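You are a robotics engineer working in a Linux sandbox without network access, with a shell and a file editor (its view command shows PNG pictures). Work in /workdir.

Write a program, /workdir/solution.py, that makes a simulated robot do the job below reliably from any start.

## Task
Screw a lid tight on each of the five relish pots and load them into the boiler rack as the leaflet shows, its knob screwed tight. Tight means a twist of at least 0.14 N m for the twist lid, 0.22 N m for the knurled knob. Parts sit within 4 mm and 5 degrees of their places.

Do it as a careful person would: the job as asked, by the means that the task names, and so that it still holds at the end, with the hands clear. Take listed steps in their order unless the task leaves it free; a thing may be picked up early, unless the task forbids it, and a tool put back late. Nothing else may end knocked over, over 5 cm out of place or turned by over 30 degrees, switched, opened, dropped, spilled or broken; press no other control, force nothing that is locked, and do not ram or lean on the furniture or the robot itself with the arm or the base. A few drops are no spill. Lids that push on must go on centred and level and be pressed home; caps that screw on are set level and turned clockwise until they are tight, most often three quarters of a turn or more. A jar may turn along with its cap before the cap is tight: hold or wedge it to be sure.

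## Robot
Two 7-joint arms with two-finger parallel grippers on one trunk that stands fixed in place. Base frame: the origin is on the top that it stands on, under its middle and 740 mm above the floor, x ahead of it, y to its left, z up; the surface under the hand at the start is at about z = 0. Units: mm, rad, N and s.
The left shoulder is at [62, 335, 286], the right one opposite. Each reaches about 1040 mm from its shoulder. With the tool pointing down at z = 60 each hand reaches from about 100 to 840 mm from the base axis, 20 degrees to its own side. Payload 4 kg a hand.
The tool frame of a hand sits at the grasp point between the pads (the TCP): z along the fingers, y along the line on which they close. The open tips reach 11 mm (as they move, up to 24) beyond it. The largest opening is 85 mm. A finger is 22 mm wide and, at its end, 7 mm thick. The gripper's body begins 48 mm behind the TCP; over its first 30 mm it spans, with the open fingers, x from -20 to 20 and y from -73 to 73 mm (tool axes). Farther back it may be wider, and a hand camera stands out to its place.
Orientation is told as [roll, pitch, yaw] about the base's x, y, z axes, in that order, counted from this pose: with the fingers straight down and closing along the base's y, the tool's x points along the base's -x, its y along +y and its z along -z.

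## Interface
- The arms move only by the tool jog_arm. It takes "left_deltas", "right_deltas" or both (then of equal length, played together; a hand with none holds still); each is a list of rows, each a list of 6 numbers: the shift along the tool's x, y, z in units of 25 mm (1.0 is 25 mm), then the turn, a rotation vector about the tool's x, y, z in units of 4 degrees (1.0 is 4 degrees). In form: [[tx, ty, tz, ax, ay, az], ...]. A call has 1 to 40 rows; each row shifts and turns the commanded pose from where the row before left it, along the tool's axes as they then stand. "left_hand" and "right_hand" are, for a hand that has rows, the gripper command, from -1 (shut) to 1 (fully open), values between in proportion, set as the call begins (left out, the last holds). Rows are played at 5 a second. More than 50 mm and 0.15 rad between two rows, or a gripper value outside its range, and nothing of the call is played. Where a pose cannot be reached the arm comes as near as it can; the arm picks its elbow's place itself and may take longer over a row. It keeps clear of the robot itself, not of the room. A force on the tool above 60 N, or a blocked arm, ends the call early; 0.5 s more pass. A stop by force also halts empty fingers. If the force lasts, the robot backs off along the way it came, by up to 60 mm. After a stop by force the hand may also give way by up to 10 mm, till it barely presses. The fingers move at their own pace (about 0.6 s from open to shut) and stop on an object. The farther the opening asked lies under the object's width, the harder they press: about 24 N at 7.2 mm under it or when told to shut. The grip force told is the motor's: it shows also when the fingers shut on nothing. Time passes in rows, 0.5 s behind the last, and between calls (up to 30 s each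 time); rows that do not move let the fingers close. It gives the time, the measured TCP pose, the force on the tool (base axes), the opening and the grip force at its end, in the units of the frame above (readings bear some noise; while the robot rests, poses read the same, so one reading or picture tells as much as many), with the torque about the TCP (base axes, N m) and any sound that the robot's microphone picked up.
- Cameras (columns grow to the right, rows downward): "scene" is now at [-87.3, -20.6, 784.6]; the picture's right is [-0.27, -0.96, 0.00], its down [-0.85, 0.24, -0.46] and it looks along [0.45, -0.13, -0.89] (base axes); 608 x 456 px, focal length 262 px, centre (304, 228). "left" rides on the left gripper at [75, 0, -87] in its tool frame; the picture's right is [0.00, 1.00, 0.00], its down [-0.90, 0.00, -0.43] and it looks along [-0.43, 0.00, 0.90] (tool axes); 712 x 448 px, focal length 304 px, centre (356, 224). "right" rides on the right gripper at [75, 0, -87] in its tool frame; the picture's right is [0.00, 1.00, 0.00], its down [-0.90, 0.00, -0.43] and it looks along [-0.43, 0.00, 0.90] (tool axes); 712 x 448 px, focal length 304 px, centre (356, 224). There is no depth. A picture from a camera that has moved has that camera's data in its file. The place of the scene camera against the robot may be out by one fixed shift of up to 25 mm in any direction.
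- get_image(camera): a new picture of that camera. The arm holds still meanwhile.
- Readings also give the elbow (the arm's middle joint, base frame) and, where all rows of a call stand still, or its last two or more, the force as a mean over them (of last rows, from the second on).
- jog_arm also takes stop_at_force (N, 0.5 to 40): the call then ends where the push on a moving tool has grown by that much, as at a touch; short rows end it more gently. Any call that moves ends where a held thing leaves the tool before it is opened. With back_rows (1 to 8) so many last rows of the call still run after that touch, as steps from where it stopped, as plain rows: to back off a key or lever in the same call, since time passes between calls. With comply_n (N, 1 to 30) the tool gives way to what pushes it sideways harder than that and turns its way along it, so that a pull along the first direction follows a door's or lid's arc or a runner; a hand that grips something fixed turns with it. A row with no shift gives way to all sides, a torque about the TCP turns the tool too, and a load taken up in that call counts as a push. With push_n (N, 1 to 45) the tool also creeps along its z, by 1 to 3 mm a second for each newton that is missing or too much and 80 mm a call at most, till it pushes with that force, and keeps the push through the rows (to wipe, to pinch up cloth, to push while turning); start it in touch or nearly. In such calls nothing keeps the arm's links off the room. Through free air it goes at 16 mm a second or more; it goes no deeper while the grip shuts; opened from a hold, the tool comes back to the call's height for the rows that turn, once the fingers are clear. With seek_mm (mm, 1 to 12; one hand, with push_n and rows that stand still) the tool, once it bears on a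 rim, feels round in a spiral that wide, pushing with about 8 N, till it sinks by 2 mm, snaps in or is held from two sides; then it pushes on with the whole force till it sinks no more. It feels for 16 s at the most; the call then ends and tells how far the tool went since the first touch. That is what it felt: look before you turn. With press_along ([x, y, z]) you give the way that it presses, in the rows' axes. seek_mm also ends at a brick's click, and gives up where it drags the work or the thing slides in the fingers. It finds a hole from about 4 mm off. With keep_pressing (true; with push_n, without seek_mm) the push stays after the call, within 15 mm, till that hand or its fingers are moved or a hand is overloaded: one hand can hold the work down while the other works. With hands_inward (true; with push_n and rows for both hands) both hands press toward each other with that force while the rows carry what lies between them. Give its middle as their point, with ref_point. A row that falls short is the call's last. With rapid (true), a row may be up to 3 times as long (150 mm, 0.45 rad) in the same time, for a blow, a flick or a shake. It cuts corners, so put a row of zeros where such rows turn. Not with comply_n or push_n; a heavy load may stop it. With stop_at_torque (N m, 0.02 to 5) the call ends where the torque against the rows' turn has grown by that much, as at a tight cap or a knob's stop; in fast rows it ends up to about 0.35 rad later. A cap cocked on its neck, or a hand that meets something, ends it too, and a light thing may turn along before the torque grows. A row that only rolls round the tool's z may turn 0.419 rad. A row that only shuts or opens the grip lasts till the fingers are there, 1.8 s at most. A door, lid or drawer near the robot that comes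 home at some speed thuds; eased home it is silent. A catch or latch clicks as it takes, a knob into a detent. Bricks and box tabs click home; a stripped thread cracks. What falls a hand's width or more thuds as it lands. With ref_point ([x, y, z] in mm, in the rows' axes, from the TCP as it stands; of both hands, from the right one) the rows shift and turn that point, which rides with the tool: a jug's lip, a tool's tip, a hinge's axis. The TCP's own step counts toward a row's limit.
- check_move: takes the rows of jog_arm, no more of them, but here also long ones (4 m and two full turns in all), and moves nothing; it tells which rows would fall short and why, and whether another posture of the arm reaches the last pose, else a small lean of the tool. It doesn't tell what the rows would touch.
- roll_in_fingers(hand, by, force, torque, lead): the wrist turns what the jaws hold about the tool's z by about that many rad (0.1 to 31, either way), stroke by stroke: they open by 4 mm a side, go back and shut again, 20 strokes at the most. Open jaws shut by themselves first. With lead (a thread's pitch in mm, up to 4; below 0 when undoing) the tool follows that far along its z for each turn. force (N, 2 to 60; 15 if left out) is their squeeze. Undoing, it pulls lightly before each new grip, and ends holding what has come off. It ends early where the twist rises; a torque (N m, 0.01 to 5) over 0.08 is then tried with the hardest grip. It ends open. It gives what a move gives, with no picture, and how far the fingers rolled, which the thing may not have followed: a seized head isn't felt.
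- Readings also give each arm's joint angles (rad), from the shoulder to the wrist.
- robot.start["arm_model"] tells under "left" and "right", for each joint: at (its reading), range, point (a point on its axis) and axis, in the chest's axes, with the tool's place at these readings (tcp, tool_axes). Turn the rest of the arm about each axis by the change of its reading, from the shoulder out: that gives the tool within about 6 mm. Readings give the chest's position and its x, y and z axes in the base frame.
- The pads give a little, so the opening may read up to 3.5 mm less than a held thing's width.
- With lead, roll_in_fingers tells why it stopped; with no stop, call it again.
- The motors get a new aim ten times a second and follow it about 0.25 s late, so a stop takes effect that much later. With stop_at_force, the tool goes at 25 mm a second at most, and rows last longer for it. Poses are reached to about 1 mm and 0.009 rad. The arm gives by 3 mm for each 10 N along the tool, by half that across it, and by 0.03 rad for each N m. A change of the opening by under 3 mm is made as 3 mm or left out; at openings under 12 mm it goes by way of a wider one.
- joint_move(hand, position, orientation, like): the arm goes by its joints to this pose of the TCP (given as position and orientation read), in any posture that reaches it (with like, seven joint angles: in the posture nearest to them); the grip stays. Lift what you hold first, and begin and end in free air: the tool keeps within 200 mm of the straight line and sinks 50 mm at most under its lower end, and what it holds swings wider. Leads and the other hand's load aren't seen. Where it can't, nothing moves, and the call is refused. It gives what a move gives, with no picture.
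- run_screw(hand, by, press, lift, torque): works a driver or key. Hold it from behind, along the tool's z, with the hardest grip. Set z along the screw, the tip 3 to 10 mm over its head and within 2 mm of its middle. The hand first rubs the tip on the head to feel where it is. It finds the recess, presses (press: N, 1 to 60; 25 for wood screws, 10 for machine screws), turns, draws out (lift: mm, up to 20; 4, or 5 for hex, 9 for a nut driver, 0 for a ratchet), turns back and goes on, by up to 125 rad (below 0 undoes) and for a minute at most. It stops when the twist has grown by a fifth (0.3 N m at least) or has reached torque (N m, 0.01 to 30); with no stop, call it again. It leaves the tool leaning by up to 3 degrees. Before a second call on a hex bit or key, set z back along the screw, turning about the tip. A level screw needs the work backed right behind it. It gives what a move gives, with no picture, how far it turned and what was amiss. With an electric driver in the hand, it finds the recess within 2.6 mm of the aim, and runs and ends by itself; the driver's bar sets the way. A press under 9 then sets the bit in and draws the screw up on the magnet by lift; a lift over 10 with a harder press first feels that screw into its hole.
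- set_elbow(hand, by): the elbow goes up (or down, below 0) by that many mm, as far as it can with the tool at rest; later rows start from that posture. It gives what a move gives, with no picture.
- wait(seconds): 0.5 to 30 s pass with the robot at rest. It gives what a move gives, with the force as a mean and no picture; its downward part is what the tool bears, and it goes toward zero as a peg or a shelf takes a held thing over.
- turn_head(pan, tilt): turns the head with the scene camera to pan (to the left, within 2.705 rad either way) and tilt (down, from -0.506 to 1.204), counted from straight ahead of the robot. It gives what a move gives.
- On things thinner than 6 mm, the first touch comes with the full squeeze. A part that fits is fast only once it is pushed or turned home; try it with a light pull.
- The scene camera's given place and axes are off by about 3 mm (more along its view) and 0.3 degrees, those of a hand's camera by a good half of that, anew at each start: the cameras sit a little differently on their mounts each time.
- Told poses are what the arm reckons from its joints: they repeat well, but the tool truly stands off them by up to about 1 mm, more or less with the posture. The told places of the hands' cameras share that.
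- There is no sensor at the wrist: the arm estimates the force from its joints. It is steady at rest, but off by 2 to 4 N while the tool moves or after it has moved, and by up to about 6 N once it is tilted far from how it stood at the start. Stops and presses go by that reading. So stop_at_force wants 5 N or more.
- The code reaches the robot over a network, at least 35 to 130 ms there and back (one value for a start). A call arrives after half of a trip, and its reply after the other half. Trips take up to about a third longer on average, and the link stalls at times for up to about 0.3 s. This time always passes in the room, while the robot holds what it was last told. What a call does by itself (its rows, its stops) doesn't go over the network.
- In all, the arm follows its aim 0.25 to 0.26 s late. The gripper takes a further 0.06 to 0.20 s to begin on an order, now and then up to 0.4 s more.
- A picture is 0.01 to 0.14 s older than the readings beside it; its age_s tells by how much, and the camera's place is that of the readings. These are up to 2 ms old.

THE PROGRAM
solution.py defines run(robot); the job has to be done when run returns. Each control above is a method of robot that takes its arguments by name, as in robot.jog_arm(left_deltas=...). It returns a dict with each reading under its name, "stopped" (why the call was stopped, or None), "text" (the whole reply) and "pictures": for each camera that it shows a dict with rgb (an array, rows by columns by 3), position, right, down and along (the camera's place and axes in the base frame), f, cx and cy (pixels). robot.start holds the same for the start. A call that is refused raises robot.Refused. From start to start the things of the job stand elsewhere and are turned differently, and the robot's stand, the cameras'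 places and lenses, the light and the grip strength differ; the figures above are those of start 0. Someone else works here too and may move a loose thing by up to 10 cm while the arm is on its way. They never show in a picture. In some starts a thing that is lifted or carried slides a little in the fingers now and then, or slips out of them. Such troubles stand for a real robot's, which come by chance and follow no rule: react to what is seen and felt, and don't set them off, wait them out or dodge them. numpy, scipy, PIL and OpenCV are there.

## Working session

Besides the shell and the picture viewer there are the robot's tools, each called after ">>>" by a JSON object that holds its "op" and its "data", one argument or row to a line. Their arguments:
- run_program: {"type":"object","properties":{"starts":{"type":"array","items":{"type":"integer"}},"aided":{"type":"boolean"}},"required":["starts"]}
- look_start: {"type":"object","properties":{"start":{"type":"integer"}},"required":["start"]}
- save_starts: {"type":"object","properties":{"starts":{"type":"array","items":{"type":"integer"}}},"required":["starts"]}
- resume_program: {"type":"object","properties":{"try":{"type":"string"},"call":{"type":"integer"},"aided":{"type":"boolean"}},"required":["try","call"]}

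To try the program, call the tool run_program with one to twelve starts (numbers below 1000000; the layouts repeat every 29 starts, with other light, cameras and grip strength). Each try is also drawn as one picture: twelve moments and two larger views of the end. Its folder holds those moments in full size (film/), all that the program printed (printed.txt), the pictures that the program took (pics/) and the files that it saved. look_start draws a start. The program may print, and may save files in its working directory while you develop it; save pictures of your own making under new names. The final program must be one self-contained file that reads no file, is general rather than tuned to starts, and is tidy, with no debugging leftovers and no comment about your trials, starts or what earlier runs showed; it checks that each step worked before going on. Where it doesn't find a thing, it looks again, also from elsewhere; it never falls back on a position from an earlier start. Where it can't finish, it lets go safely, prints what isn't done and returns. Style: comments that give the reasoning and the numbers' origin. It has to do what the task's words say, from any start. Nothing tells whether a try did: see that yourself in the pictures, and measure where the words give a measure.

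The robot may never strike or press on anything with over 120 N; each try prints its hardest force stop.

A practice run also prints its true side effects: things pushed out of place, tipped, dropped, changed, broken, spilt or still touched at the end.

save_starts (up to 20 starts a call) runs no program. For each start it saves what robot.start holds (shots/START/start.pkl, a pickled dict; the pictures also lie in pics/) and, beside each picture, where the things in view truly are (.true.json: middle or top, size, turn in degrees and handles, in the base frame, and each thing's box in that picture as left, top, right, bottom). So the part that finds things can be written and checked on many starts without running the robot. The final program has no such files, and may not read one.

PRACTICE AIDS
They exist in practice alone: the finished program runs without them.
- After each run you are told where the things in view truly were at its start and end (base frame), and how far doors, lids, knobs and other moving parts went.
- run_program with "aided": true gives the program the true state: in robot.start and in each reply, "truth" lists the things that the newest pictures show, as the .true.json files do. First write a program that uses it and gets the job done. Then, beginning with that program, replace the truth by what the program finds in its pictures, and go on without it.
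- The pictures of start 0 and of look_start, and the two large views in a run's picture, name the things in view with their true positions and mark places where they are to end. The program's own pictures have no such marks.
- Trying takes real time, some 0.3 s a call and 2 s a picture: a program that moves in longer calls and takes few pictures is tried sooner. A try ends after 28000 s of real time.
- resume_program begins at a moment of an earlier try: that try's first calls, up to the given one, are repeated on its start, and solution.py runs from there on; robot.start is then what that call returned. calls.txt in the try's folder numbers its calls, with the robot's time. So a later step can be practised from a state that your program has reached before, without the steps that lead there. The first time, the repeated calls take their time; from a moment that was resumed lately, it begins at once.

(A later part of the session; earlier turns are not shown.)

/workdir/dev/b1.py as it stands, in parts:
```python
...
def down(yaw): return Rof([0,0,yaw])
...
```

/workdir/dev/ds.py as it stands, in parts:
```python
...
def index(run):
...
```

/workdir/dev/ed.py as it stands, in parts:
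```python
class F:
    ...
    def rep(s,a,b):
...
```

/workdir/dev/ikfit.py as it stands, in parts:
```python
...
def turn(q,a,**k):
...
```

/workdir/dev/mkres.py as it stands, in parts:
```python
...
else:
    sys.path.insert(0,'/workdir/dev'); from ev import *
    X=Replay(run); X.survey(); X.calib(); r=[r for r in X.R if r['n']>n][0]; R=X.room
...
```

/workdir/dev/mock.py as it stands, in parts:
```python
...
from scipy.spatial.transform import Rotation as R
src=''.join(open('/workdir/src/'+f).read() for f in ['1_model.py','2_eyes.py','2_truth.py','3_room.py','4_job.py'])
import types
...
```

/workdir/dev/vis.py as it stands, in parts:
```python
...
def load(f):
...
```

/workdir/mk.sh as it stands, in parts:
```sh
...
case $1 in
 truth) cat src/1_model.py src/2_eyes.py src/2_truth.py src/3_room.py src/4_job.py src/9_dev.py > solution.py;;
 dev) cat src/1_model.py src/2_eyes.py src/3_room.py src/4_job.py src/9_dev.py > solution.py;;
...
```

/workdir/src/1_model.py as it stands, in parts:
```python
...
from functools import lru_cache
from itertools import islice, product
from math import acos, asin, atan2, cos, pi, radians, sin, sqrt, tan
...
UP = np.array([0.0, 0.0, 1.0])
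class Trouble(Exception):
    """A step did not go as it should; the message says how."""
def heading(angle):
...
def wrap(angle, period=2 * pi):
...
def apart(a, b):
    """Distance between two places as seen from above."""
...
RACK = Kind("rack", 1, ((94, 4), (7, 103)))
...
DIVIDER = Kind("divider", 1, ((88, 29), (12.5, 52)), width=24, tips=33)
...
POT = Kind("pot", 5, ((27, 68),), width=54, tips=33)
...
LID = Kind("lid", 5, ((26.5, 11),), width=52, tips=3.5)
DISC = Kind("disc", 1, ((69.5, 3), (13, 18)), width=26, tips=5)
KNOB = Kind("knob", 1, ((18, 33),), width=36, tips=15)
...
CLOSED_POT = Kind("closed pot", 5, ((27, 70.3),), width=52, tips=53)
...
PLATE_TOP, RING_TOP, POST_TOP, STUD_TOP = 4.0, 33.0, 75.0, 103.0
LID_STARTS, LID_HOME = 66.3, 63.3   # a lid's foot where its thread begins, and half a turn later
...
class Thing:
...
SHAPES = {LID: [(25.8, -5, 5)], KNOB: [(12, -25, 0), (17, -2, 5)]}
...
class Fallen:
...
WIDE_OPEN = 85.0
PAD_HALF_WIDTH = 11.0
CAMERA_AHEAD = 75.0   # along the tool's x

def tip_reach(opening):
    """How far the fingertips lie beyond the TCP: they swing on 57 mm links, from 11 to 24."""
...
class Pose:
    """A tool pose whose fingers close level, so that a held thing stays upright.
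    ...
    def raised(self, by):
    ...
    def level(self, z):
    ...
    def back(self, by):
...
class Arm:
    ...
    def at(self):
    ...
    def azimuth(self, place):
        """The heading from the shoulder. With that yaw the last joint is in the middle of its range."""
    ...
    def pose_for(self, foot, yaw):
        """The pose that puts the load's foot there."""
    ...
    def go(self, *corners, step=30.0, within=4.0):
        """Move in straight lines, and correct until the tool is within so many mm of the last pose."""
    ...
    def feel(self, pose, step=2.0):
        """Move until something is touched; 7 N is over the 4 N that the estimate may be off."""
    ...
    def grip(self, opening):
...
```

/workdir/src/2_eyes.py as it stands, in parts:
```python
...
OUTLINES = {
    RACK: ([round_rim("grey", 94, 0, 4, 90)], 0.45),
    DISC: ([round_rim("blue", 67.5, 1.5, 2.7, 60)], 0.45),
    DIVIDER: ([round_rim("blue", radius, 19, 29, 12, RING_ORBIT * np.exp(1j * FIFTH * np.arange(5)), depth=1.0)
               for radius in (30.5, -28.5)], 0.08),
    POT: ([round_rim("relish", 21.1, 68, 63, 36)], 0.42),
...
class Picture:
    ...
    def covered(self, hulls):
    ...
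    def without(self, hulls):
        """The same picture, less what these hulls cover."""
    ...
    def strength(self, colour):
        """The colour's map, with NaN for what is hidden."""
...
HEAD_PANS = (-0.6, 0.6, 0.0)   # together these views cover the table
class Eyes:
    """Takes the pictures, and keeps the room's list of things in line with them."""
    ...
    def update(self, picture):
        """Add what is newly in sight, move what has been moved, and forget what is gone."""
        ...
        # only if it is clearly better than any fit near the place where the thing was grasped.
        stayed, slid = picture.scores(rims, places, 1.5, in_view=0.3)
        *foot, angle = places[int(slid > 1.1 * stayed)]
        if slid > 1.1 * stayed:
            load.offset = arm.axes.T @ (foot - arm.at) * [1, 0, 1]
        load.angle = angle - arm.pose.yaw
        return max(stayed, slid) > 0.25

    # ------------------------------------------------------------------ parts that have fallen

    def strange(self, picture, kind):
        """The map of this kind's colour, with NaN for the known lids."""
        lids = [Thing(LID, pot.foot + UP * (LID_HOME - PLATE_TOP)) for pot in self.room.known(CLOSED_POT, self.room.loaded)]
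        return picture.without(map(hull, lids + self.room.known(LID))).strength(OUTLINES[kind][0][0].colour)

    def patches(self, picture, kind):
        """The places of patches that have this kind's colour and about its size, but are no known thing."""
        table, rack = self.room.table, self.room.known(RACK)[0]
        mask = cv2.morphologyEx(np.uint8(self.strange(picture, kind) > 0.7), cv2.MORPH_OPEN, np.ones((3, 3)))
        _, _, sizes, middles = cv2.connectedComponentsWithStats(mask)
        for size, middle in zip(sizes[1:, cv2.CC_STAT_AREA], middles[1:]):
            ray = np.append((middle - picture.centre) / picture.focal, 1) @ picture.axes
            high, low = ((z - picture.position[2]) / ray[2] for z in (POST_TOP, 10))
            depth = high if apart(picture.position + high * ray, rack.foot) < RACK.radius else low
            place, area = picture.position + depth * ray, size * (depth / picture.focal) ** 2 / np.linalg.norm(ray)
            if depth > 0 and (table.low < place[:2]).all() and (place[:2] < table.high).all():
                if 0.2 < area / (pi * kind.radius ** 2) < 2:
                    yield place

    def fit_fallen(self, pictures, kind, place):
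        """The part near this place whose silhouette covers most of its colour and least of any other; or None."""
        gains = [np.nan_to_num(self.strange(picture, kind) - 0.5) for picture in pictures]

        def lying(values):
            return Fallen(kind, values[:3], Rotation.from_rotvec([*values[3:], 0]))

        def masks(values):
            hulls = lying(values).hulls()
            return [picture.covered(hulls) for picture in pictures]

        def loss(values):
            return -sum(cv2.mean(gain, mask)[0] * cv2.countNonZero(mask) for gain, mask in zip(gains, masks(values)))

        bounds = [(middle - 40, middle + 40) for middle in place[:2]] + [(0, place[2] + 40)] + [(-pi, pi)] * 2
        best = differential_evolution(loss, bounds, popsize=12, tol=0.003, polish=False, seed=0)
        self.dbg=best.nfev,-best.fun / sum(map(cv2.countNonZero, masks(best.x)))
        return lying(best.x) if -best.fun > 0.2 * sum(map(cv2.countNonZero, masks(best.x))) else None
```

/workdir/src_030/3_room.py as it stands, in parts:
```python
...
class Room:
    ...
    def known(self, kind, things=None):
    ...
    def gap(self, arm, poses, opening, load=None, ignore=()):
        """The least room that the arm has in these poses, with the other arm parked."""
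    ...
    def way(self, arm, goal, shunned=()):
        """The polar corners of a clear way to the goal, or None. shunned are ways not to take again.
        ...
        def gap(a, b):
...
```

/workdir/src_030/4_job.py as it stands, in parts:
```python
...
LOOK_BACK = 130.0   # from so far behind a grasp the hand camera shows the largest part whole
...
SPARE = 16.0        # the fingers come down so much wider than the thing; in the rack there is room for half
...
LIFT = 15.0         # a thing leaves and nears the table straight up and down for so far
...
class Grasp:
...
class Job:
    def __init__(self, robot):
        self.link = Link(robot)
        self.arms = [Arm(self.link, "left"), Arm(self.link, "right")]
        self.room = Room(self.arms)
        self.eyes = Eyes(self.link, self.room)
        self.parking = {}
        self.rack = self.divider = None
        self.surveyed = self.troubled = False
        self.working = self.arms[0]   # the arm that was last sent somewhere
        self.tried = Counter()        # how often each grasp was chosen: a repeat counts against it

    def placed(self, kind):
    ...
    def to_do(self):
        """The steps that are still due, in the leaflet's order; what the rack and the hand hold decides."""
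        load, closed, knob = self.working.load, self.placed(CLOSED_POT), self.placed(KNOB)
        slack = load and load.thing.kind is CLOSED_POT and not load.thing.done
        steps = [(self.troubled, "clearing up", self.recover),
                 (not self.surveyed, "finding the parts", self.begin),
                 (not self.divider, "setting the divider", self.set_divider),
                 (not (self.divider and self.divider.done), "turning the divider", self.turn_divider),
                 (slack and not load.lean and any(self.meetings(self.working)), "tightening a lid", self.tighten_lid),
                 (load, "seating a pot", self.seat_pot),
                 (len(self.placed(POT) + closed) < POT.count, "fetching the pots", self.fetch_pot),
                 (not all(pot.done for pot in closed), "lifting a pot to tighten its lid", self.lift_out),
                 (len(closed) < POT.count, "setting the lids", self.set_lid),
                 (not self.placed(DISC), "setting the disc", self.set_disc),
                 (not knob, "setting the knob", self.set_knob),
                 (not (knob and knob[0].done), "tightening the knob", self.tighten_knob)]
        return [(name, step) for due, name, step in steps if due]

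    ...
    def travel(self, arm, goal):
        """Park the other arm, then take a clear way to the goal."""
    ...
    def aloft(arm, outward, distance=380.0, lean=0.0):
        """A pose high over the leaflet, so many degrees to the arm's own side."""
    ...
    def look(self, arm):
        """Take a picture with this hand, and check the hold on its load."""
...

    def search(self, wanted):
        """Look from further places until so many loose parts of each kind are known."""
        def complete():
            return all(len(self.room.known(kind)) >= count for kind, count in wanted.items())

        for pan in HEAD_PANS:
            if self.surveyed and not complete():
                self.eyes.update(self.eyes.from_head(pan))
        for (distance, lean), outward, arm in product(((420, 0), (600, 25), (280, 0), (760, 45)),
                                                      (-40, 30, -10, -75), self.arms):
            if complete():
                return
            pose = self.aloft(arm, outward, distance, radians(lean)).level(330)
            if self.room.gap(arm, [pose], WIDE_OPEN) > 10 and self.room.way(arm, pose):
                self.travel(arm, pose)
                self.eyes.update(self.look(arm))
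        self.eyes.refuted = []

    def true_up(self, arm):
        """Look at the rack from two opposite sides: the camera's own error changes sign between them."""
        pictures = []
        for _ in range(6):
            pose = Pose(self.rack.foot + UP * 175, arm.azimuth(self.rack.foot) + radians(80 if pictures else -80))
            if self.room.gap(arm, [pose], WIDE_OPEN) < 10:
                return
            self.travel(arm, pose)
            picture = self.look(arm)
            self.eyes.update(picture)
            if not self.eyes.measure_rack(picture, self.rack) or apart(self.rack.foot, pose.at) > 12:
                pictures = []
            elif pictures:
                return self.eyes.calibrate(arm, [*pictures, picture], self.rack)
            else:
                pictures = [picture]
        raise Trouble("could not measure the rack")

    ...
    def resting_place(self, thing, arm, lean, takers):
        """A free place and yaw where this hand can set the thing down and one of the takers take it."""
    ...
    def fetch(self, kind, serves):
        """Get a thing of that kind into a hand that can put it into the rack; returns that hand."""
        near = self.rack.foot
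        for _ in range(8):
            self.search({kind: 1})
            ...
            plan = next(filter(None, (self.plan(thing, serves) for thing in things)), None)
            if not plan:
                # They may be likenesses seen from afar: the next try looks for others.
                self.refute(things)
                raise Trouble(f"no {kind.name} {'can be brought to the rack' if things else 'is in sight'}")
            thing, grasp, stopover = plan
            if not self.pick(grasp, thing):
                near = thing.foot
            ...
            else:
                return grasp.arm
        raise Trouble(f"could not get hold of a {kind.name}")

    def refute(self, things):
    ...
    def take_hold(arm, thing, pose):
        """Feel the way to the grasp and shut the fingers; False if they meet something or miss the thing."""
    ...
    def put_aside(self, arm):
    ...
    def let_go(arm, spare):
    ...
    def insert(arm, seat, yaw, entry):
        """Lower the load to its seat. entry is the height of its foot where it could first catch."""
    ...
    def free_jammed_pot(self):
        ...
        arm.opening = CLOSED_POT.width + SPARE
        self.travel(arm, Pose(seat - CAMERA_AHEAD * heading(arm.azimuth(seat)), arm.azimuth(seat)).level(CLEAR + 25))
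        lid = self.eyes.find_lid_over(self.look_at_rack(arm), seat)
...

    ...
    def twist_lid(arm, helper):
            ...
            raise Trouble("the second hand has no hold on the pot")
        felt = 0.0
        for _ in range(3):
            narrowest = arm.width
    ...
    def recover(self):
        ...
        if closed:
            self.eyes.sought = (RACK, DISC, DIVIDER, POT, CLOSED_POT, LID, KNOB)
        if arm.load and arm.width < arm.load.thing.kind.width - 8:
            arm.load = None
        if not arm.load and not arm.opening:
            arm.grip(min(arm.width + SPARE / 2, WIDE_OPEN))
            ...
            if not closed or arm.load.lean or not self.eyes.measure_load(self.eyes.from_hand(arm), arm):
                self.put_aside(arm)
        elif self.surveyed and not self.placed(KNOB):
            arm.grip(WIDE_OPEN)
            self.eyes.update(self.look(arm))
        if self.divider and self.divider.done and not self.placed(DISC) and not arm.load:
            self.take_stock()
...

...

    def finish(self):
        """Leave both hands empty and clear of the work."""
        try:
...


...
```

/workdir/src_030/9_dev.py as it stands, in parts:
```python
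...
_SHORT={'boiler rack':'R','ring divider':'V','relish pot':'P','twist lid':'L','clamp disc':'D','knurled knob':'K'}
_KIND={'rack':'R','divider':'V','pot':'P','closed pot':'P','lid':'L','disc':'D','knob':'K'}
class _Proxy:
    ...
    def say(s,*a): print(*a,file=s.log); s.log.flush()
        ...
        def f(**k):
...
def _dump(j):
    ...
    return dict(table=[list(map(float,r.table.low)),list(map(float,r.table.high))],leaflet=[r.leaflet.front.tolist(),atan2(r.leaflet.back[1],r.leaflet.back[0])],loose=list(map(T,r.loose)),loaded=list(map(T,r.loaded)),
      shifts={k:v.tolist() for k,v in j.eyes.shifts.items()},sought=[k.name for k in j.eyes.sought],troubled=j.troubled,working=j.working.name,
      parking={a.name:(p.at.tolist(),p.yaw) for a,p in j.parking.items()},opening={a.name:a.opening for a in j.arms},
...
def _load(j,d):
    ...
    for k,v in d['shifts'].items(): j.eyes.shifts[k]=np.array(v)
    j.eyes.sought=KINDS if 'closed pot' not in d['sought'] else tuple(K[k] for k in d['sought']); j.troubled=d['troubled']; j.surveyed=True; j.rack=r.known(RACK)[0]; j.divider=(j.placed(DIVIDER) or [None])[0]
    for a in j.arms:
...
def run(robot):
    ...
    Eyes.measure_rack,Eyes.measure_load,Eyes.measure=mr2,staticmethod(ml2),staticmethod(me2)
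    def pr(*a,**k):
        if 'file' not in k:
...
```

View /workdir/v/a.png

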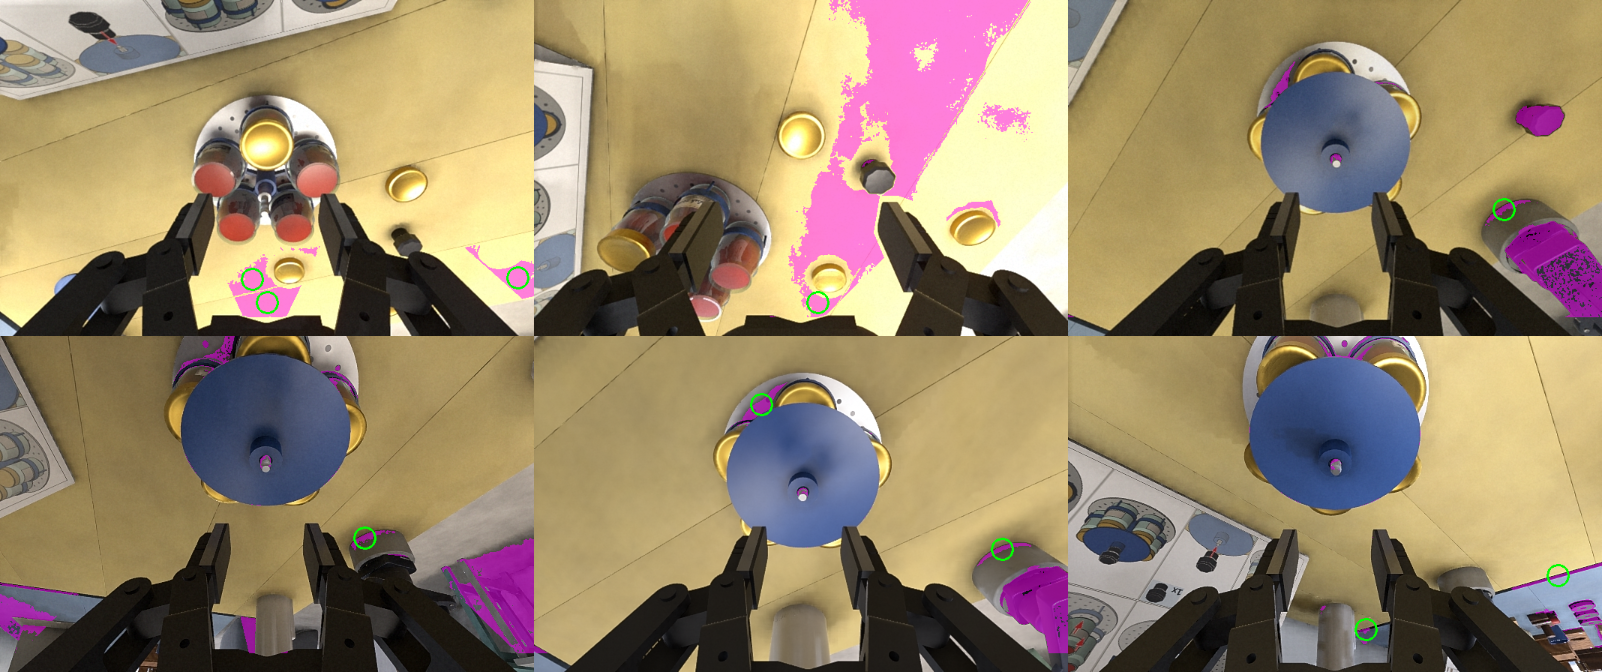

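```bash
cd /workdir && cat > /tmp/e3.py <<'E'
import sys; sys.path.insert(0,'/workdir/dev')
from ed import F
m=F('1_model.py')
m.rep("CAMERA_AHEAD = 75.0   # along the tool's x","CAMERA = np.array([75.0, 0.0, -87.0])   # in tool axes")
m.rep("from itertools import islice, product","from itertools import chain, islice, product")
r=F('3_room.py')
r.s=r.s.replace('chain','path'); open(r.p,'w').write(r.s)
e=F('2_eyes.py')
i=e.s.index("    # ------------------------------------------------------------------ parts that have fallen")
e.s=e.s[:i]+'''    # ------------------------------------------------------------------ parts that have fallen

    def strange(self, picture, kind):
        """The map of this kind's colour, less the lids that are known."""
        closed = self.room.known(CLOSED_POT, self.room.loaded)
        lids = self.room.known(LID) + [Thing(LID, pot.foot + UP * (LID_HOME - PLATE_TOP)) for pot in closed]
        return picture.without(map(hull, lids)).strength(OUTLINES[kind][0][0].colour)

    def patches(self, picture, kind):
        """The places of patches that have this kind's colour and about its size, but are no known thing."""
        table, rack = self.room.table, self.room.known(RACK)[0]
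        mask = cv2.morphologyEx(np.uint8(self.strange(picture, kind) > 0.7), cv2.MORPH_OPEN, np.ones((3, 3)))
        _, _, sizes, middles = cv2.connectedComponentsWithStats(mask)
        for size, middle in zip(sizes[1:, cv2.CC_STAT_AREA], middles[1:]):
            ray = np.append((middle - picture.centre) / picture.focal, 1) @ picture.axes
            high, low = ((z - picture.position[2]) / ray[2] for z in (POST_TOP, 10))
            depth = high if apart(picture.position + high * ray, rack.foot) < RACK.radius else low
            place, area = picture.position + depth * ray, size * (depth / picture.focal) ** 2 / np.linalg.norm(ray)
            # From any side the knob covers 900 mm2 or more, and a lid between 600 and 2300.
            if depth > 0 and 550 < area < 3500 and (table.low < place[:2]).all() and (place[:2] < table.high).all():
                yield place

    def fit_fallen(self, pictures, kind, place):
        """The part near this place whose silhouettes cover most of its colour and least of any other; or None."""
        gains = [np.nan_to_num(self.strange(picture, kind) - 0.5) for picture in pictures]

        def lying(values):
            return Fallen(kind, values[:3], Rotation.from_rotvec([*values[3:], 0]))

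        def silhouettes(values):
            hulls = lying(values).hulls()
            return [picture.covered(hulls) for picture in pictures]

        def loss(values):
            return -sum(cv2.mean(gain, mask)[0] * cv2.countNonZero(mask)
                        for gain, mask in zip(gains, silhouettes(values)))

        bounds = [(middle - 40, middle + 40) for middle in place[:2]] + [(0, place[2] + 40)] + [(-pi, pi)] * 2
        best = differential_evolution(loss, bounds, popsize=12, tol=0.003, polish=False, seed=0).x
        # Unlike a shadow or a glare, a part stands out from what is round it in each picture.
        contrasts = [cv2.mean(gain, mask)[0] - cv2.mean(gain, cv2.dilate(mask, np.ones((11, 11))) - mask)[0]
                     for gain, mask in zip(gains, silhouettes(best))]
        self.dbg = contrasts, lying(best)
        return lying(best) if np.mean(contrasts) > 0.55 else None
'''
open(e.p,'w').write(e.s)
j=F('4_job.py')
j.rep('''        self.working = self.arms[0]   # the arm that was last sent somewhere
''','''        self.lost = None              # the kind of a light part that may lie any way up
        self.working = self.arms[0]   # the arm that was last sent somewhere
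''')
j.rep('''                 (not self.divider, "setting the divider", self.set_divider),
''','''                 (self.lost, "retrieving a part", self.retrieve),
                 (not self.divider, "setting the divider", self.set_divider),
''')
i=j.s.index("    def search(self, wanted):"); k=j.s.index("    def true_up(self, arm):")
j.rep(j.s[i:k],'''    def views(self):
        """Pictures of the table from one place after another."""
        if self.surveyed:
            yield from map(self.eyes.from_head, HEAD_PANS)
        for (distance, lean), outward, arm in product(((420, 0), (600, 25), (280, 0), (760, 45)),
                                                      (-40, 30, -10, -75), self.arms):
            pose = self.aloft(arm, outward, distance, radians(lean)).level(330)
            if self.room.gap(arm, [pose], WIDE_OPEN) > 10 and self.room.way(arm, pose):
                self.travel(arm, pose)
                yield self.look(arm)

    def search(self, wanted):
        """Look round until so many loose parts of each kind are known."""
        views = self.views()
        while any(len(self.room.known(kind)) < count for kind, count in wanted.items()):
            picture = next(views, None)
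            if not picture:
                self.eyes.refuted = []
                return
            self.eyes.update(picture)

''')
j.rep('''            if not plan:
                # They may be likenesses seen from afar: the next try looks for others.
                self.refute(things)
                raise Trouble(f"no {kind.name} {'can be brought to the rack' if things else 'is in sight'}")
''','''            if not plan:
                break
''')
j.rep('''        raise Trouble(f"could not get hold of a {kind.name}")
''','''        # They may be likenesses seen from afar, or lie another way up: the next try looks anew.
        self.refute(things)
        self.lost = kind if kind in SHAPES else None
        raise Trouble(f"no {kind.name} {'can be brought to the rack' if things else 'is in sight'}")
''')
j.rep("Pose(seat - CAMERA_AHEAD * heading","Pose(seat - CAMERA[0] * heading")
j.rep('''        felt = 0.0
        for _ in range(3):''','''        felt = 0.0
        for _ in range(4):''')
j.rep('''            self.eyes.sought = (RACK, DISC, DIVIDER, POT, CLOSED_POT, LID, KNOB)
''','''            self.eyes.sought = (RACK, DISC, DIVIDER, POT, CLOSED_POT, LID, KNOB)
        if arm.load and arm.load.thing.kind in SHAPES:
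            self.lost = arm.load.thing.kind
''')
j.rep('''                self.put_aside(arm)
        elif self.surveyed and not self.placed(KNOB):
''','''                self.put_aside(arm)
            if self.lost:
                self.room.loose.pop()
        elif self.surveyed and not self.lost and not self.placed(KNOB):
''')
j.rep('''    def finish(self):
''','''    def retrieve(self):
        """Find the lid or knob that is lost, and turn it until it stands upright on the table."""
        kind = self.lost
        for _ in range(6):
            if len(self.room.known(kind) + self.placed(CLOSED_POT if kind is LID else kind)) >= kind.count:
                break
            fallen = self.find_fallen(kind)
            if not fallen:
                self.lost = None
                raise Trouble(f"the {kind.name} is nowhere to be seen")
            if fallen.bottom < 5 and abs(fallen.axis[2]) > cos(radians(20)):
                thing = Thing(kind, fallen.middle * [1, 1, 0], blur=3.0)
                if self.feels_upright(thing) if kind is LID else fallen.axis[2] > 0:
                    self.room.loose.append(thing)
                    break
                fallen = Fallen(kind, thing.foot + UP * SHAPES[kind][-1][-1], Rotation.from_euler("x", pi))
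            elif kind is LID and fallen.axis[2] < 0:
                # Its silhouette does not tell its sides apart, so it is laid flat by the shorter turn.
                fallen.turn *= Rotation.from_euler("x", pi)
            self.turn_up(fallen)
        else:
            raise Trouble(f"the {kind.name} does not come to stand upright")
        self.lost = None

    def find_fallen(self, kind):
        """Examine each patch of the part's colour, beginning with those near the hand that last held it."""
        last, examined = self.working.at, []
        self.working.grip(WIDE_OPEN)
        for picture in chain([self.look(self.working)], self.views()):
            for place in sorted(self.eyes.patches(picture, kind), key=lambda place: apart(place, last)):
                if all(apart(place, other) > 25 for other in examined):
                    examined.append(place)
                    pictures = self.look_round(place)
                    if len(pictures) > 1 and (fallen := self.eyes.fit_fallen(pictures, kind, place)):
                        return fallen
        return None

    def look_round(self, place):
        """Three close pictures of this place, from sides as far apart as the arms can get."""
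        def merit(stand):
            arm, pose = stand
            distances = [np.linalg.norm(pose.at + pose.axes @ CAMERA - picture.position) for picture in pictures]
            return min(distances, default=0) + 100 * (arm is self.working)

        stands = [(arm, Pose(place, arm.azimuth(place) + radians(twist), radians(lean)).back(170))
                  for arm, twist, lean in product(self.arms, (-45, 45, -90, 90, 0), (50, -15, 25, 0))]
        stands, pictures = [(arm, pose) for arm, pose in stands if self.room.gap(arm, [pose], WIDE_OPEN) > 10], []
        while stands and len(pictures) < 3:
            (arm, pose), *stands = sorted(stands, key=merit, reverse=True)
            arm.opening = WIDE_OPEN
            if self.room.way(arm, pose):
                self.travel(arm, pose)
                pictures.append(self.look(arm))
        return pictures

    def feels_upright(self, lid):
        """A lid's two sides look much alike, but shut fingers go 9 mm further down into its hollow."""
        def tips_at(z):
            return Pose(lid.foot + UP * (z + PAD_HALF_WIDTH * abs(sin(lean))), yaw, lean).back(tip_reach(0))

        plan = self.plan(lid, lambda arm, lean: True)
        if not plan:
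            raise Trouble("no hand gets to the fallen lid")
        arm, yaw, lean = plan[1].arm, plan[1].pose.yaw, plan[1].pose.lean
        self.travel(arm, plan[1].pose.back(LOOK_BACK))
        arm.grip(0)
        arm.go(tips_at(25), within=0.8)
        if arm.feel(tips_at(4)):
            arm.feel(tips_at(4))
        upright = arm.at[2] > tips_at(7.5).at[2]
        arm.go(tips_at(25), plan[1].pose.back(LOOK_BACK))
        return upright

    def turns(self, fallen):
        """Grasps across the part's level diameter, best first, each with the lean at which to set it down.

        Low over the table the hand can lean from -40 to 65 degrees, and from -50 to 80 with the part
        under it. So one turn leaves an upturned lid some 65 degrees short, from where it falls upright.
        """
        grasps, axis, width = [], fallen.axis, fallen.kind.width
        for arm, twist, lean, depth in product(self.arms, np.radians(range(-120, 121, 5)),
                                               np.radians(range(-40, 66, 15)), (10, 5, 0)):
            yaw = arm.azimuth(fallen.middle) + twist
            if abs(axis @ heading(yaw + pi / 2)) < 0.1:
                upright = wrap(lean + atan2(axis @ heading(yaw), axis[2]) - radians(15)) + radians(15)
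                last = float(np.clip(upright, radians(-50), radians(80)))
                lowest = fallen.middle[2] - depth * cos(lean) - PAD_HALF_WIDTH * abs(sin(lean))
                pose = Pose(fallen.middle, yaw, lean).back(tip_reach(width) - depth).raised(max(0, 3 - lowest))
                cost = (8 * abs(upright - last) + lean ** 2 + last ** 2 / 2 + abs(twist) / 3 - depth / 5
                        + 5 * abs(axis @ pose.axes[:, 1]) + self.tried[fallen.kind, arm, lean])
                grasps.append((Grasp(arm, pose, -cost), last))
        for grasp, last in sorted(grasps, key=lambda entry: -entry[0].merit):
            if self.room.gap(grasp.arm, [grasp.pose.back(by) for by in (0, 15, 30, 55, 90)], width + 12) > 1:
                yield grasp.arm, grasp.pose, last

    def turn_up(self, fallen):
        """Pick the part up, and set it down at a free place as nearly upright as the hand can turn it."""
        kind, thing = fallen.kind, Thing(fallen.kind, fallen.middle)
        for arm, pose, lean in islice(self.turns(fallen), 40):
            if self.room.way(arm, pose.back(90)) and (rest := self.resting_place(thing, arm, lean, self.arms)):
                break
        else:
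            raise Trouble(f"no hand can take the fallen {kind.name}")
        self.tried[kind, arm, pose.lean] += 1
        arm.opening = kind.width + 12
        self.travel(arm, pose.back(90))
        arm.go(pose.back(50), within=0.8)
        if not self.take_hold(arm, thing, pose):
            raise Trouble(f"the fingers have missed the fallen {kind.name}")
        # Its foot is taken to lie under its middle, as low as the part will reach when it is turned.
        axes = Pose(pose.at, pose.yaw, lean).axes
        turned = Fallen(kind, 0 * UP, Rotation.from_matrix(axes @ pose.axes.T) * fallen.turn)
        arm.load.offset, arm.load.lean = arm.load.offset + axes.T @ UP * turned.bottom, lean
        arm.go(pose.raised(40), step=8)
        place, yaw = rest
        self.travel(arm, arm.pose_for(place + UP * (LIFT + 5), yaw))
        arm.feel(arm.pose_for(place - UP * 3, yaw))
        self.let_go(arm, SPARE)
        arm.go(arm.pose.back(LOOK_BACK))

    def finish(self):
''')
d=F('9_dev.py')
d.rep("troubled=j.troubled,working","troubled=j.troubled,lost=j.lost and j.lost.name,working")
d.rep("j.surveyed=True;","j.surveyed=True; j.lost=K.get(d.get('lost'));")
d.rep("    def pr(*a,**k):",'''    ff=Eyes.fit_fallen
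    def ff2(self,pictures,kind,place):
        t=_time.process_time(); o=ff(self,pictures,kind,place); c,f=self.dbg; a=f.axis
        T=[t for t in (px.truth or []) if _SHORT.get(t['name'])==_KIND[kind.name] and apart(t['centre'],place)<70 and (t['tilt']>1 or t['foot_top_z'][0]<50)]
        px.say('    FALLEN',kind.name,bool(o),'at',place.round().tolist(),np.round(c,2).tolist(),'middle',f.middle.round(1).tolist(),'tilt %.0f way %.0f bottom %.1f cpu %.0f'%(np.degrees(acos(a[2])),np.degrees(atan2(a[1],a[0])),f.bottom,_time.process_time()-t),[(t['centre'],t['tilt']) for t in T]); return o
    Eyes.fit_fallen=ff2
    def pr(*a,**k):''')
E
python /tmp/e3.py && python dev/mkres.py 028_start138 $(grep -A0 '=====' runs/028_start138/log.txt | awk '/clearing/{print $5; exit}') 560; grep -n '=====' runs/028_start138/log.txt | sed -n '22,34p';  grep -n '=====' runs/028_start141/log.txt | sed -n '30,40p'; tail -2 solution.py | cut -c1-200; sed -n '415,425p' runs/028_start138/calls.txt | cut -c1-150
```

```text
341:===== setting the lids call 289 real 976 cpu 34
366:===== lifting a pot to tighten its lid call 310 real 1048 cpu 36
376:===== tightening a lid call 318 real 1075 cpu 36
394:===== seating a pot call 337 real 1141 cpu 37
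410:===== setting the lids call 349 real 1189 cpu 38
435:===== lifting a pot to tighten its lid call 370 real 1269 cpu 39
445:===== tightening a lid call 378 real 1301 cpu 40
464:===== seating a pot call 398 real 1394 cpu 40
478:===== setting the lids call 408 real 1452 cpu 41
493:===== clearing up call 421 real 1488 cpu 42
506:===== setting the lids call 427 real 1497 cpu 43
530:===== clearing up call 446 real 1778 cpu 44
547:===== setting the lids call 456 real 1811 cpu 45
538:===== tightening a lid call 465 real 1483 cpu 39
561:===== seating a pot call 489 real 1567 cpu 40
573:===== setting the lids call 497 real 1601 cpu 41
599:===== lifting a pot to tighten its lid call 520 real 1704 cpu 42
610:===== clearing up call 528 real 1727 cpu 42
624:===== lifting a pot to tighten its lid call 534 real 1738 cpu 43
634:===== tightening a lid call 542 real 1763 cpu 43
656:===== seating a pot call 565 real 1857 cpu 44
671:===== setting the disc call 576 real 1898 cpu 45
695:===== setting the knob call 596 real 1984 cpu 47
709:===== clearing up call 608 real 2016 cpu 48
_STATE={'n': 421, 'table': [[-50.0, -420.0], [830.0, 780.0]], 'leaflet': [[521.875, 231.1875, 0.0], 0.10921242632343149], 'loose': [['rack', [335.4608983722791, 186.1478615172499, 0.0], 0.662821265420
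_LIMIT=560
415 751.5 s jog_arm
416 751.5 s get_image
417 753.6 s jog_arm
418 755.5 s jog_arm
419 757.0 s jog_arm
420 757.4 s check_move
421 760.3 s jog_arm
422 761.5 s jog_arm
423 763.0 s jog_arm
424 763.1 s get_image
425 763.5 s check_move
```

>>> {"op": "resume_program", "data": {
  "try": "028_start138",
  "call": 421,
  "aided": true
}}

```text
start 138: the program ran to its end; ended at 1269 s after 247 calls; force stops 0; side effects: none; picture: runs/031_start138/film.png
truly, at the start (base frame, mm): boiler rack middle [336.0, 185.0, 52.0], turned -105.0 degrees; ring divider middle [375.0, -293.0, 26.0], turned -32.0 degrees; relish pot middle [444.0, 467.0, 34.0], turned 28.0 degrees; relish pot middle [176.0, 369.0, 34.0], turned -13.0 degrees; relish pot middle [431.0, 351.0, 34.0], turned -71.0 degrees; relish pot middle [313.0, 373.0, 34.0], turned -71.0 degrees; relish pot middle [330.0, 474.0, 34.0], turned 97.0 degrees; clamp disc middle [453.0, 639.0, 9.0], turned -36.0 degrees; twist lid middle [134.0, 138.0, 6.0], turned 85.0 degrees; twist lid middle [230.0, -77.0, 6.0], turned -70.0 degrees; twist lid middle [131.0, 26.0, 6.0], turned 56.0 degrees; twist lid middle [392.0, -69.0, 6.0], turned -86.0 degrees; twist lid middle [312.0, -23.0, 6.0], turned -78.0 degrees; knurled knob middle [400.0, 7.0, 17.0], turned -161.0 degrees; leaflet middle [620.0, 240.0, 133.0], turned -84.0 degrees
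truly, at the end (base frame, mm): boiler rack middle [337.0, 185.0, 52.0], turned -106.0 degrees; ring divider middle [340.0, 182.0, 30.0], turned 38.0 degrees; relish pot middle [390.0, 205.0, 38.0], turned 38.0 degrees; relish pot middle [305.0, 141.0, 38.0], turned 153.0 degrees; relish pot middle [284.0, 202.0, 38.0], turned -75.0 degrees; relish pot middle [369.0, 142.0, 38.0], turned -142.0 degrees; relish pot middle [336.0, 243.0, 38.0], turned 0.0 degrees; clamp disc middle [337.0, 186.0, 84.0], turned -102.0 degrees; twist lid middle [336.0, 243.0, 69.0], turned 14.0 degrees; twist lid middle [390.0, 205.0, 69.0], turned 54.0 degrees; twist lid middle [305.0, 141.0, 69.0], turned -23.0 degrees; twist lid middle [369.0, 142.0, 69.0], turned -175.0 degrees; twist lid middle [284.0, 202.0, 69.0], turned -140.0 degrees; knurled knob middle [337.0, 185.0, 110.0], turned -50.0 degrees; leaflet middle [529.0, -730.0, 133.0], turned -90.0 degrees
The rack is loaded.
```

```bash
cd /workdir && cat > dev/lf.sh <<'E'
#!/bin/bash
# lf.sh run [from] [lines]
tail -n +${2:-1} /workdir/runs/$1/log.txt | head -${3:-80} | sed -E 's/ q \[[^]]*\]//; s/ Tz [-0-9.]*//; s/; the commanded pose.{0,30}//; s/\[.(left|right) hand out of reach[^]]*\]//' | cut -c1-230
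E
chmod +x dev/lf.sh; dev/lf.sh 031_start138 1 100
```

```text
===== clearing up call 0 real 0 cpu 2
1 761.4 r  recover/grip dz0 a0 {'right_hand': -0.81} [319.7, 81.2, 184.4] F [-1.5, 1.8, -0.2] w 8.2 0.0   
3 763.7 r  recover/take_stock/travel/take_way dz-16 a18  [335.2, 185.9, 199.9] F [0.0, 0.5, 0.2] w 8.2 0.1   
4 PIC right recover/take_stock/look_at_rack/look
    RACK True [0.58, 0.58] moved [-0.8, -0.4] err [-1.3, 0.8, 0.0] yaw -105.0 tilt 0.0
    MEAS pot False like 0.00 moved [0.0, 0.0] err [-1.3, -0.2, -0.0] yaw 0.0 tilt 0.0
    MEAS pot False like 0.00 moved [0.0, 0.0] err [-1.8, 0.1, -0.0] yaw -75.0 tilt 0.0
    MEAS pot False like 0.00 moved [0.0, 0.0] err [-2.4, -1.1, -0.0] yaw 153.0 tilt 0.0
    MEAS pot False like 0.00 moved [0.0, 0.0] err [-0.6, -0.9, -0.0] yaw -142.0 tilt 0.0
    MEAS closed pot False like 0.00 moved [0.0, 0.0] err [-1.3, 0.0, -0.0] yaw 28.0 tilt 0.0
    MEAS disc False like -0.03 moved [0.0, 0.0] err [-118.3, -453.2, 75.0] yaw -36.0 tilt 0.0
===== retrieving a part call 4 real 7 cpu 2
5 765.6 r  retrieve/find_fallen/grip dz0 a0 {'right_hand': 1.0} [335.2, 185.8, 200.0] F [0.1, 0.5, 0.0] w 85.0 0.1   
6 PIC right retrieve/find_fallen/look
8 768.6 r  _fallen/look_round/travel/take_way dz32 a30  [219.4, 216.2, 174.3] F [-0.2, 0.3, -1.0] w 85.0 0.0   
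9 PIC right retrieve/find_fallen/look_round/look
11 774.1 r  _fallen/look_round/travel/take_way dz4 a-81  [251.1, 82.2, 118.7] F [-1.1, 2.5, 2.0] w 85.0 0.0   
12 777.7 r set_e k_round/travel/take_way/lift_elbow dz0 a0 {'by': 300} [251.0, 82.9, 118.7] F [-0.6, 2.1, -0.3] w 85.0 0.0   
13 PIC right retrieve/find_fallen/look_round/look
15 782.0 r  _fallen/look_round/travel/take_way dz12 a-39  [181.3, 193.1, 180.3] F [0.5, 0.5, 0.3] w 85.0 0.1   
16 PIC right retrieve/find_fallen/look_round/look
    FALLEN lid True at [182.0, 193.0, 10.0] [0.94, 0.92, 0.93] middle [177.2, 191.0, 5.3] tilt 179 way -75 bottom -0.3 cpu 2 [([178.0, 191.0, 6.0], 180)]
18 789.1 r  ieve/feels_upright/travel/take_way dz26 a105  [177.1, 190.7, 154.2] F [0.4, 2.1, 1.3] w 85.0 0.2   
19 790.9 r  retrieve/feels_upright/grip dz0 a0 {'right_hand': -1.0} [177.1, 190.7, 154.3] F [0.2, 2.0, 1.1] w 0.0 33.0   
20 792.7 r  retrieve/feels_upright/go dz105 a0  [177.6, 190.8, 49.0] F [0.0, 2.0, 0.3] w 0.0 32.8   L(178,191,0 y-60 t180)
21 795.5 r  retrieve/feels_upright/feel dz21 a0 {'stop_at_force': 7} [177.4, 190.6, 28.3] F [0.6, 2.1, 1.4] w 0.0 32.7   L(178,191,0 y-60 t180)
22 797.5 r  retrieve/feels_upright/go dz-126 a0  [177.1, 191.0, 154.2] F [-0.4, 2.3, -1.0] w 0.0 32.8   
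24 805.4 r  rieve/turn_up/travel/park/take_way dz-246 a87  [402.1, -492.1, 399.5] F [0.5, 3.5, -0.1] w 0.0 32.8   
26 810.2 l  retrieve/turn_up/travel/take_way dz303 a87 {'left_hand': 0.51} [199.4, 130.9, 94.4] F [0.9, 2.4, -0.3] w 64.0 0.0   
27 811.6 l  retrieve/turn_up/go dz40 a0  [190.4, 154.6, 64.5] F [1.2, 0.9, -1.1] w 64.0 0.0   
28 815.2 l  retrieve/turn_up/take_hold/feel dz50 a0 {'stop_at_force': 7} [179.7, 184.7, 26.4] F [2.2, 0.6, 0.1] w 64.0 0.0   L(178,191,0 y-60 t180)
29 816.8 l  retrieve/turn_up/take_hold/grip dz0 a0 {'left_hand': -1.0} [179.9, 184.3, 25.9] F [0.9, 2.0, 0.6] w 51.5 40.2   L(177,191,0 y-60 t180)
30 818.8 l  retrieve/turn_up/go dz-30 a0  [179.5, 184.2, 66.1] F [1.2, 2.2, -0.4] w 51.5 40.3   L(178,191,40 y-60 t180)
32 826.8 l  retrieve/turn_up/travel/take_way dz-178 a-23  [390.6, 374.0, 41.0] F [-2.5, -3.1, 3.3] w 51.5 40.5   L(407,360,16 y121 t60)
33 828.7 l set_e turn_up/travel/take_way/lift_elbow dz0 a0 {'by': 300} [390.5, 374.2, 40.9] F [-4.2, -4.0, 3.2] w 51.5 40.5   L(407,361,16 y121 t60)
34 830.4 l  retrieve/turn_up/feel dz3 a-0 {'stop_at_force': 7} [390.3, 374.3, 37.2] F [-2.7, -5.2, 5.1] w 51.5 41.2 STOP stopped in row 6 (left hand): the force on the tool changed by as much as was asked)
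35 831.5 l  retrieve/turn_up/let_go/grip dz0 a0 {'left_hand': 0.6} [390.2, 374.3, 37.4] F [-2.9, -4.3, 5.4] w 68.6 0.0   L(380,382,0 y133 t0)
36 833.5 l  retrieve/turn_up/go dz-130 a-0  [291.5, 456.6, 58.9] F [-3.8, -2.7, 2.9] w 68.6 0.1   
37 834.7 l  retrieve/find_fallen/grip dz0 a0 {'left_hand': 1.0} [291.6, 456.5, 59.2] F [-3.6, -2.0, 2.5] w 85.0 0.0   
38 PIC left retrieve/find_fallen/look
40 841.0 l  ook_round/travel/untangle/take_way dz-34 a-21  [433.2, 265.0, 399.9] F [1.3, -1.7, 1.8] w 85.0 0.0   
41 842.1 l joint /look_round/travel/untangle/unwind dz0 a0  [434.3, 263.6, 400.0] F [0.9, -0.7, 1.5] w 85.0 0.0   
43 846.6 l  _fallen/look_round/travel/take_way dz152 a21  [263.3, 463.3, 120.3] F [-1.1, -0.5, 3.1] w 85.0 0.2   
44 850.1 l set_e k_round/travel/take_way/lift_elbow dz0 a0 {'by': 300} [262.9, 464.0, 120.3] F [-3.5, -1.3, 2.0] w 85.0 0.1   
46 854.4 l  ook_round/travel/untangle/take_way dz-127 a-21  [433.9, 263.6, 398.9] F [-1.6, -1.8, 2.1] w 85.0 0.0   
47 856.5 l set_e ravel/untangle/take_way/lift_elbow dz0 a0 {'by': 300} [434.0, 263.6, 399.1] F [-0.8, -1.2, 1.4] w 85.0 0.1   
48 860.1 l joint /look_round/travel/untangle/unwind dz0 a0  [434.4, 263.6, 400.1] F [0.1, -0.4, -0.4] w 85.0 0.0   
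50 864.6 l  _fallen/look_round/travel/take_way dz152 a21  [263.1, 463.8, 119.9] F [-2.7, -3.1, 3.6] w 85.0 0.1   
51 868.2 l set_e k_round/travel/take_way/lift_elbow dz0 a0 {'by': 300} [263.1, 463.9, 119.9] F [-1.5, -2.3, 2.9] w 85.0 0.0   
52 PIC left retrieve/find_fallen/look_round/look
54 873.0 l  ook_round/travel/untangle/take_way dz-128 a-21  [433.3, 263.9, 400.2] F [0.2, 0.3, -0.6] w 85.0 0.0   
55 875.0 l set_e ravel/untangle/take_way/lift_elbow dz0 a0 {'by': 300} [433.7, 263.9, 400.0] F [0.3, -1.0, -0.7] w 85.0 0.1   
56 878.6 l joint /look_round/travel/untangle/unwind dz0 a0  [434.2, 264.1, 399.5] F [0.8, 0.8, 1.8] w 85.0 0.0   
58 881.6 l  _fallen/look_round/travel/take_way dz231 a24  [407.7, 365.3, 174.6] F [0.0, 0.8, -0.8] w 85.0 0.1   
59 PIC left retrieve/find_fallen/look_round/look
61 888.3 l  _fallen/look_round/travel/take_way dz-18 a-81  [298.6, 282.8, 119.2] F [0.7, -1.1, 1.5] w 85.0 0.1  ['the left forearm leant on something, up to 7 N'] 
62 890.9 l set_e k_round/travel/take_way/lift_elbow dz0 a0 {'by': 300} [298.8, 282.8, 119.2] F [-0.5, 0.9, 0.2] w 85.0 0.0   
64 895.5 l  ook_round/travel/untangle/take_way dz-191 a58  [434.9, 262.2, 399.4] F [-0.9, -0.3, 0.5] w 85.0 0.0   
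65 897.8 l set_e ravel/untangle/take_way/lift_elbow dz0 a0 {'by': 300} [434.8, 262.2, 399.4] F [0.1, -0.8, 0.3] w 85.0 0.1   
66 900.2 l joint /look_round/travel/untangle/unwind dz0 a0  [434.5, 263.8, 400.2] F [-0.1, -0.6, 1.7] w 85.0 0.0   
68 905.6 l  _fallen/look_round/travel/take_way dz202 a-58  [298.0, 283.0, 119.0] F [-0.1, 0.2, 2.7] w 85.0 0.1   
69 PIC left retrieve/find_fallen/look_round/look
    FALLEN lid True at [371.0, 390.0, 10.0] [0.96, 0.97, 0.95] middle [379.0, 383.3, 3.2] tilt 180 way -35 bottom -1.9 cpu 1 [([380.0, 382.0, 6.0], 0)]
71 913.0 l  ieve/feels_upright/travel/take_way dz50 a41  [378.1, 383.5, 154.3] F [0.8, -1.3, 2.0] w 85.0 0.1   
72 914.8 l  retrieve/feels_upright/grip dz0 a0 {'left_hand': -1.0} [378.4, 383.4, 153.8] F [0.6, -2.6, 1.5] w 0.0 32.5   
73 916.6 l  retrieve/feels_upright/go dz105 a-0  [378.5, 383.6, 49.1] F [0.0, -0.6, 0.2] w 0.0 32.8   L(380,382,0 y133 t0)
74 919.2 l  retrieve/feels_upright/feel dz21 a-0 {'stop_at_force': 7} [378.9, 383.8, 34.9] F [-2.2, 0.0, 0.8] w 0.0 30.6 STOP stopped in row 10 (left hand): the force on the tool changed by as much as was asked
75 920.5 l  retrieve/feels_upright/feel dz7 a-0 {'stop_at_force': 7} [379.0, 383.7, 34.9] F [-2.2, -0.2, 0.4] w 0.0 30.7 STOP stopped in row 3 (left hand): the force on the tool changed by as much as was asked
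76 922.4 l  retrieve/feels_upright/go dz-119 a-0  [379.0, 384.1, 154.1] F [0.2, -0.7, 0.5] w 0.0 32.7   
===== setting the lids call 76 real 240 cpu 13
78 924.8 l  set_lid/fetch/pick/travel/take_way dz0 a0 {'left_hand': 1.0} [378.9, 384.0, 153.8] F [0.5, 0.1, 0.3] w 85.0 0.0   
79 PIC left set_lid/fetch/pick/look
    MEAS lid True like 3.33 moved [0.0, 0.0] err [-1.0, 1.4, 0.0] yaw 133.0 tilt 0.0
80 926.8 l  set_lid/fetch/pick/go dz108 a0 {'left_hand': 0.6} [378.4, 384.0, 45.1] F [-0.1, 0.4, 1.4] w 68.2 0.1   L(380,382,0 y133 t0)
81 928.0 l  set_lid/fetch/pick/go dz-0 a0  [379.3, 383.7, 45.1] F [0.6, 0.5, 0.2] w 68.2 0.1   L(380,382,0 y133 t0)
82 PIC left set_lid/fetch/pick/look
    MEAS lid True like 3.32 moved [0.4, 0.0] err [-0.6, 1.4, 0.0] yaw 133.0 tilt 0.0
83 930.1 l  set_lid/fetch/pick/take_hold/feel dz21 a0 {'stop_at_force': 7} [378.7, 383.3, 23.6] F [0.1, -2.6, 1.7] w 68.2 0.0   L(380,382,0 y133 t0)
84 932.0 l  set_lid/fetch/pick/take_hold/grip dz0 a0 {'left_hand': -1.0} [378.7, 383.1, 23.4] F [0.1, -2.4, 2.1] w 51.5 40.9   L(379,383,0 y133 t0)
85 933.5 l  set_lid/fetch/pick/go dz-15 a0  [379.5, 383.5, 38.4] F [0.7, -1.3, 1.9] w 51.5 40.6   L(380,384,15 y133 t1)
87 938.9 l  set_lid/bring/travel/take_way dz-166 a-90  [387.0, 203.5, 205.0] F [-1.1, 0.4, -1.0] w 51.5 40.8   
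88 PIC left set_lid/bring/look_at_rack/look
    LOAD lid True slid [0.0, 0.0, 0.0] err [-0.0, -0.3, -2.4] yaw -138.0 tilt 0.0
    RACK True [0.56, 0.56] moved [1.1, 1.9] err [-0.2, 2.6, 0.0] yaw -105.0 tilt 0.0
    MEAS pot True like 1.69 moved [-0.1, -0.1] err [-0.3, 1.6, -0.0] yaw 28.0 tilt 0.0
89 941.1 l  set_lid/insert/go dz103 a-0  [387.8, 206.1, 102.3] F [-0.7, -0.9, 2.1] w 51.5 40.8   P(389,204,4 y28 t0) L(388,207,82 y-137 t0)
90 942.3 l  set_lid/insert/go dz-0 a0  [389.2, 205.0, 102.3] F [-0.6, -0.5, 1.8] w 51.5 41.1   P(389,204,4 y28 t0) L(389,206,82 y-137 t0)
91 944.5 l  set_lid/insert/feel dz16 a0 {'stop_at_force': 7} [388.6, 204.7, 86.6] F [-0.5, -0.7, 3.4] w 51.5 41.2   P(388,205,4 y28 t0) L(388,205,66 y-137 t0)
92 946.1 l  set_lid/press dz0 a0 {'push_n': 6} [388.7, 204.7, 86.5] F [-0.2, -1.9, 5.2] w 51.5 40.6   P(388,205,4 y28 t0) L(388,205,66 y-137 t0)
93 951.0 l  set_lid/spin dz0 a170 {'push_n': 6} [388.9, 204.2, 83.9] F [-2.2, -2.4, 4.2] w 51.5 40.6   P(389,204,4 y15 t0) L(389,204,63 y53 t0)
94 951.8 l  set_lid/ease dz-2 a0  [388.7, 205.2, 83.9] F [-1.5, -0.3, 0.6] w 51.5 41.4   P(389,205,4 y15 t0) L(389,205,63 y53 t0)
95 953.0 l  set_lid/grip dz0 a0 {'left_hand': 0.41} [388.7, 205.2, 83.8] F [-1.6, 0.3, 0.4] w 60.8 0.2   P(389,205,4 y15 t0) L(389,205,63 y53 t0)
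96 954.8 l  set_lid/go dz-101 a-0  [388.8, 204.7, 185.2] F [-2.4, -1.3, 1.9] w 60.8 0.1   
===== lifting a pot to tighten its lid call 96 real 310 cpu 15
98 959.3 l  lift_out/travel/take_way dz-5 a-90  [389.3, 205.2, 191.5] F [-1.0, -1.4, 0.5] w 60.8 0.0   
99 PIC left lift_out/look_at_rack/look
    RACK True [0.49, 0.49] moved [0.2, 0.6] err [0.0, 3.2, 0.0] yaw -105.0 tilt 0.0
    MEAS closed pot True like 3.19 moved [-0.8, 0.4] err [-1.0, 1.9, -0.0] yaw 15.0 tilt 0.0
100 961.5 l  lift_out/go dz89 a-0  [387.9, 206.3, 102.1] F [1.5, 0.7, -0.5] w 60.8 0.1   P(389,205,4 y15 t0) L(389,205,63 y53 t0)
101 962.6 l  lift_out/go dz0 a-0  [388.0, 206.3, 102.3] F [1.4, 0.8, -0.4] w 60.8 0.1   P(389,205,4 y15 t0) L(389,205,63 y53 t0)
```

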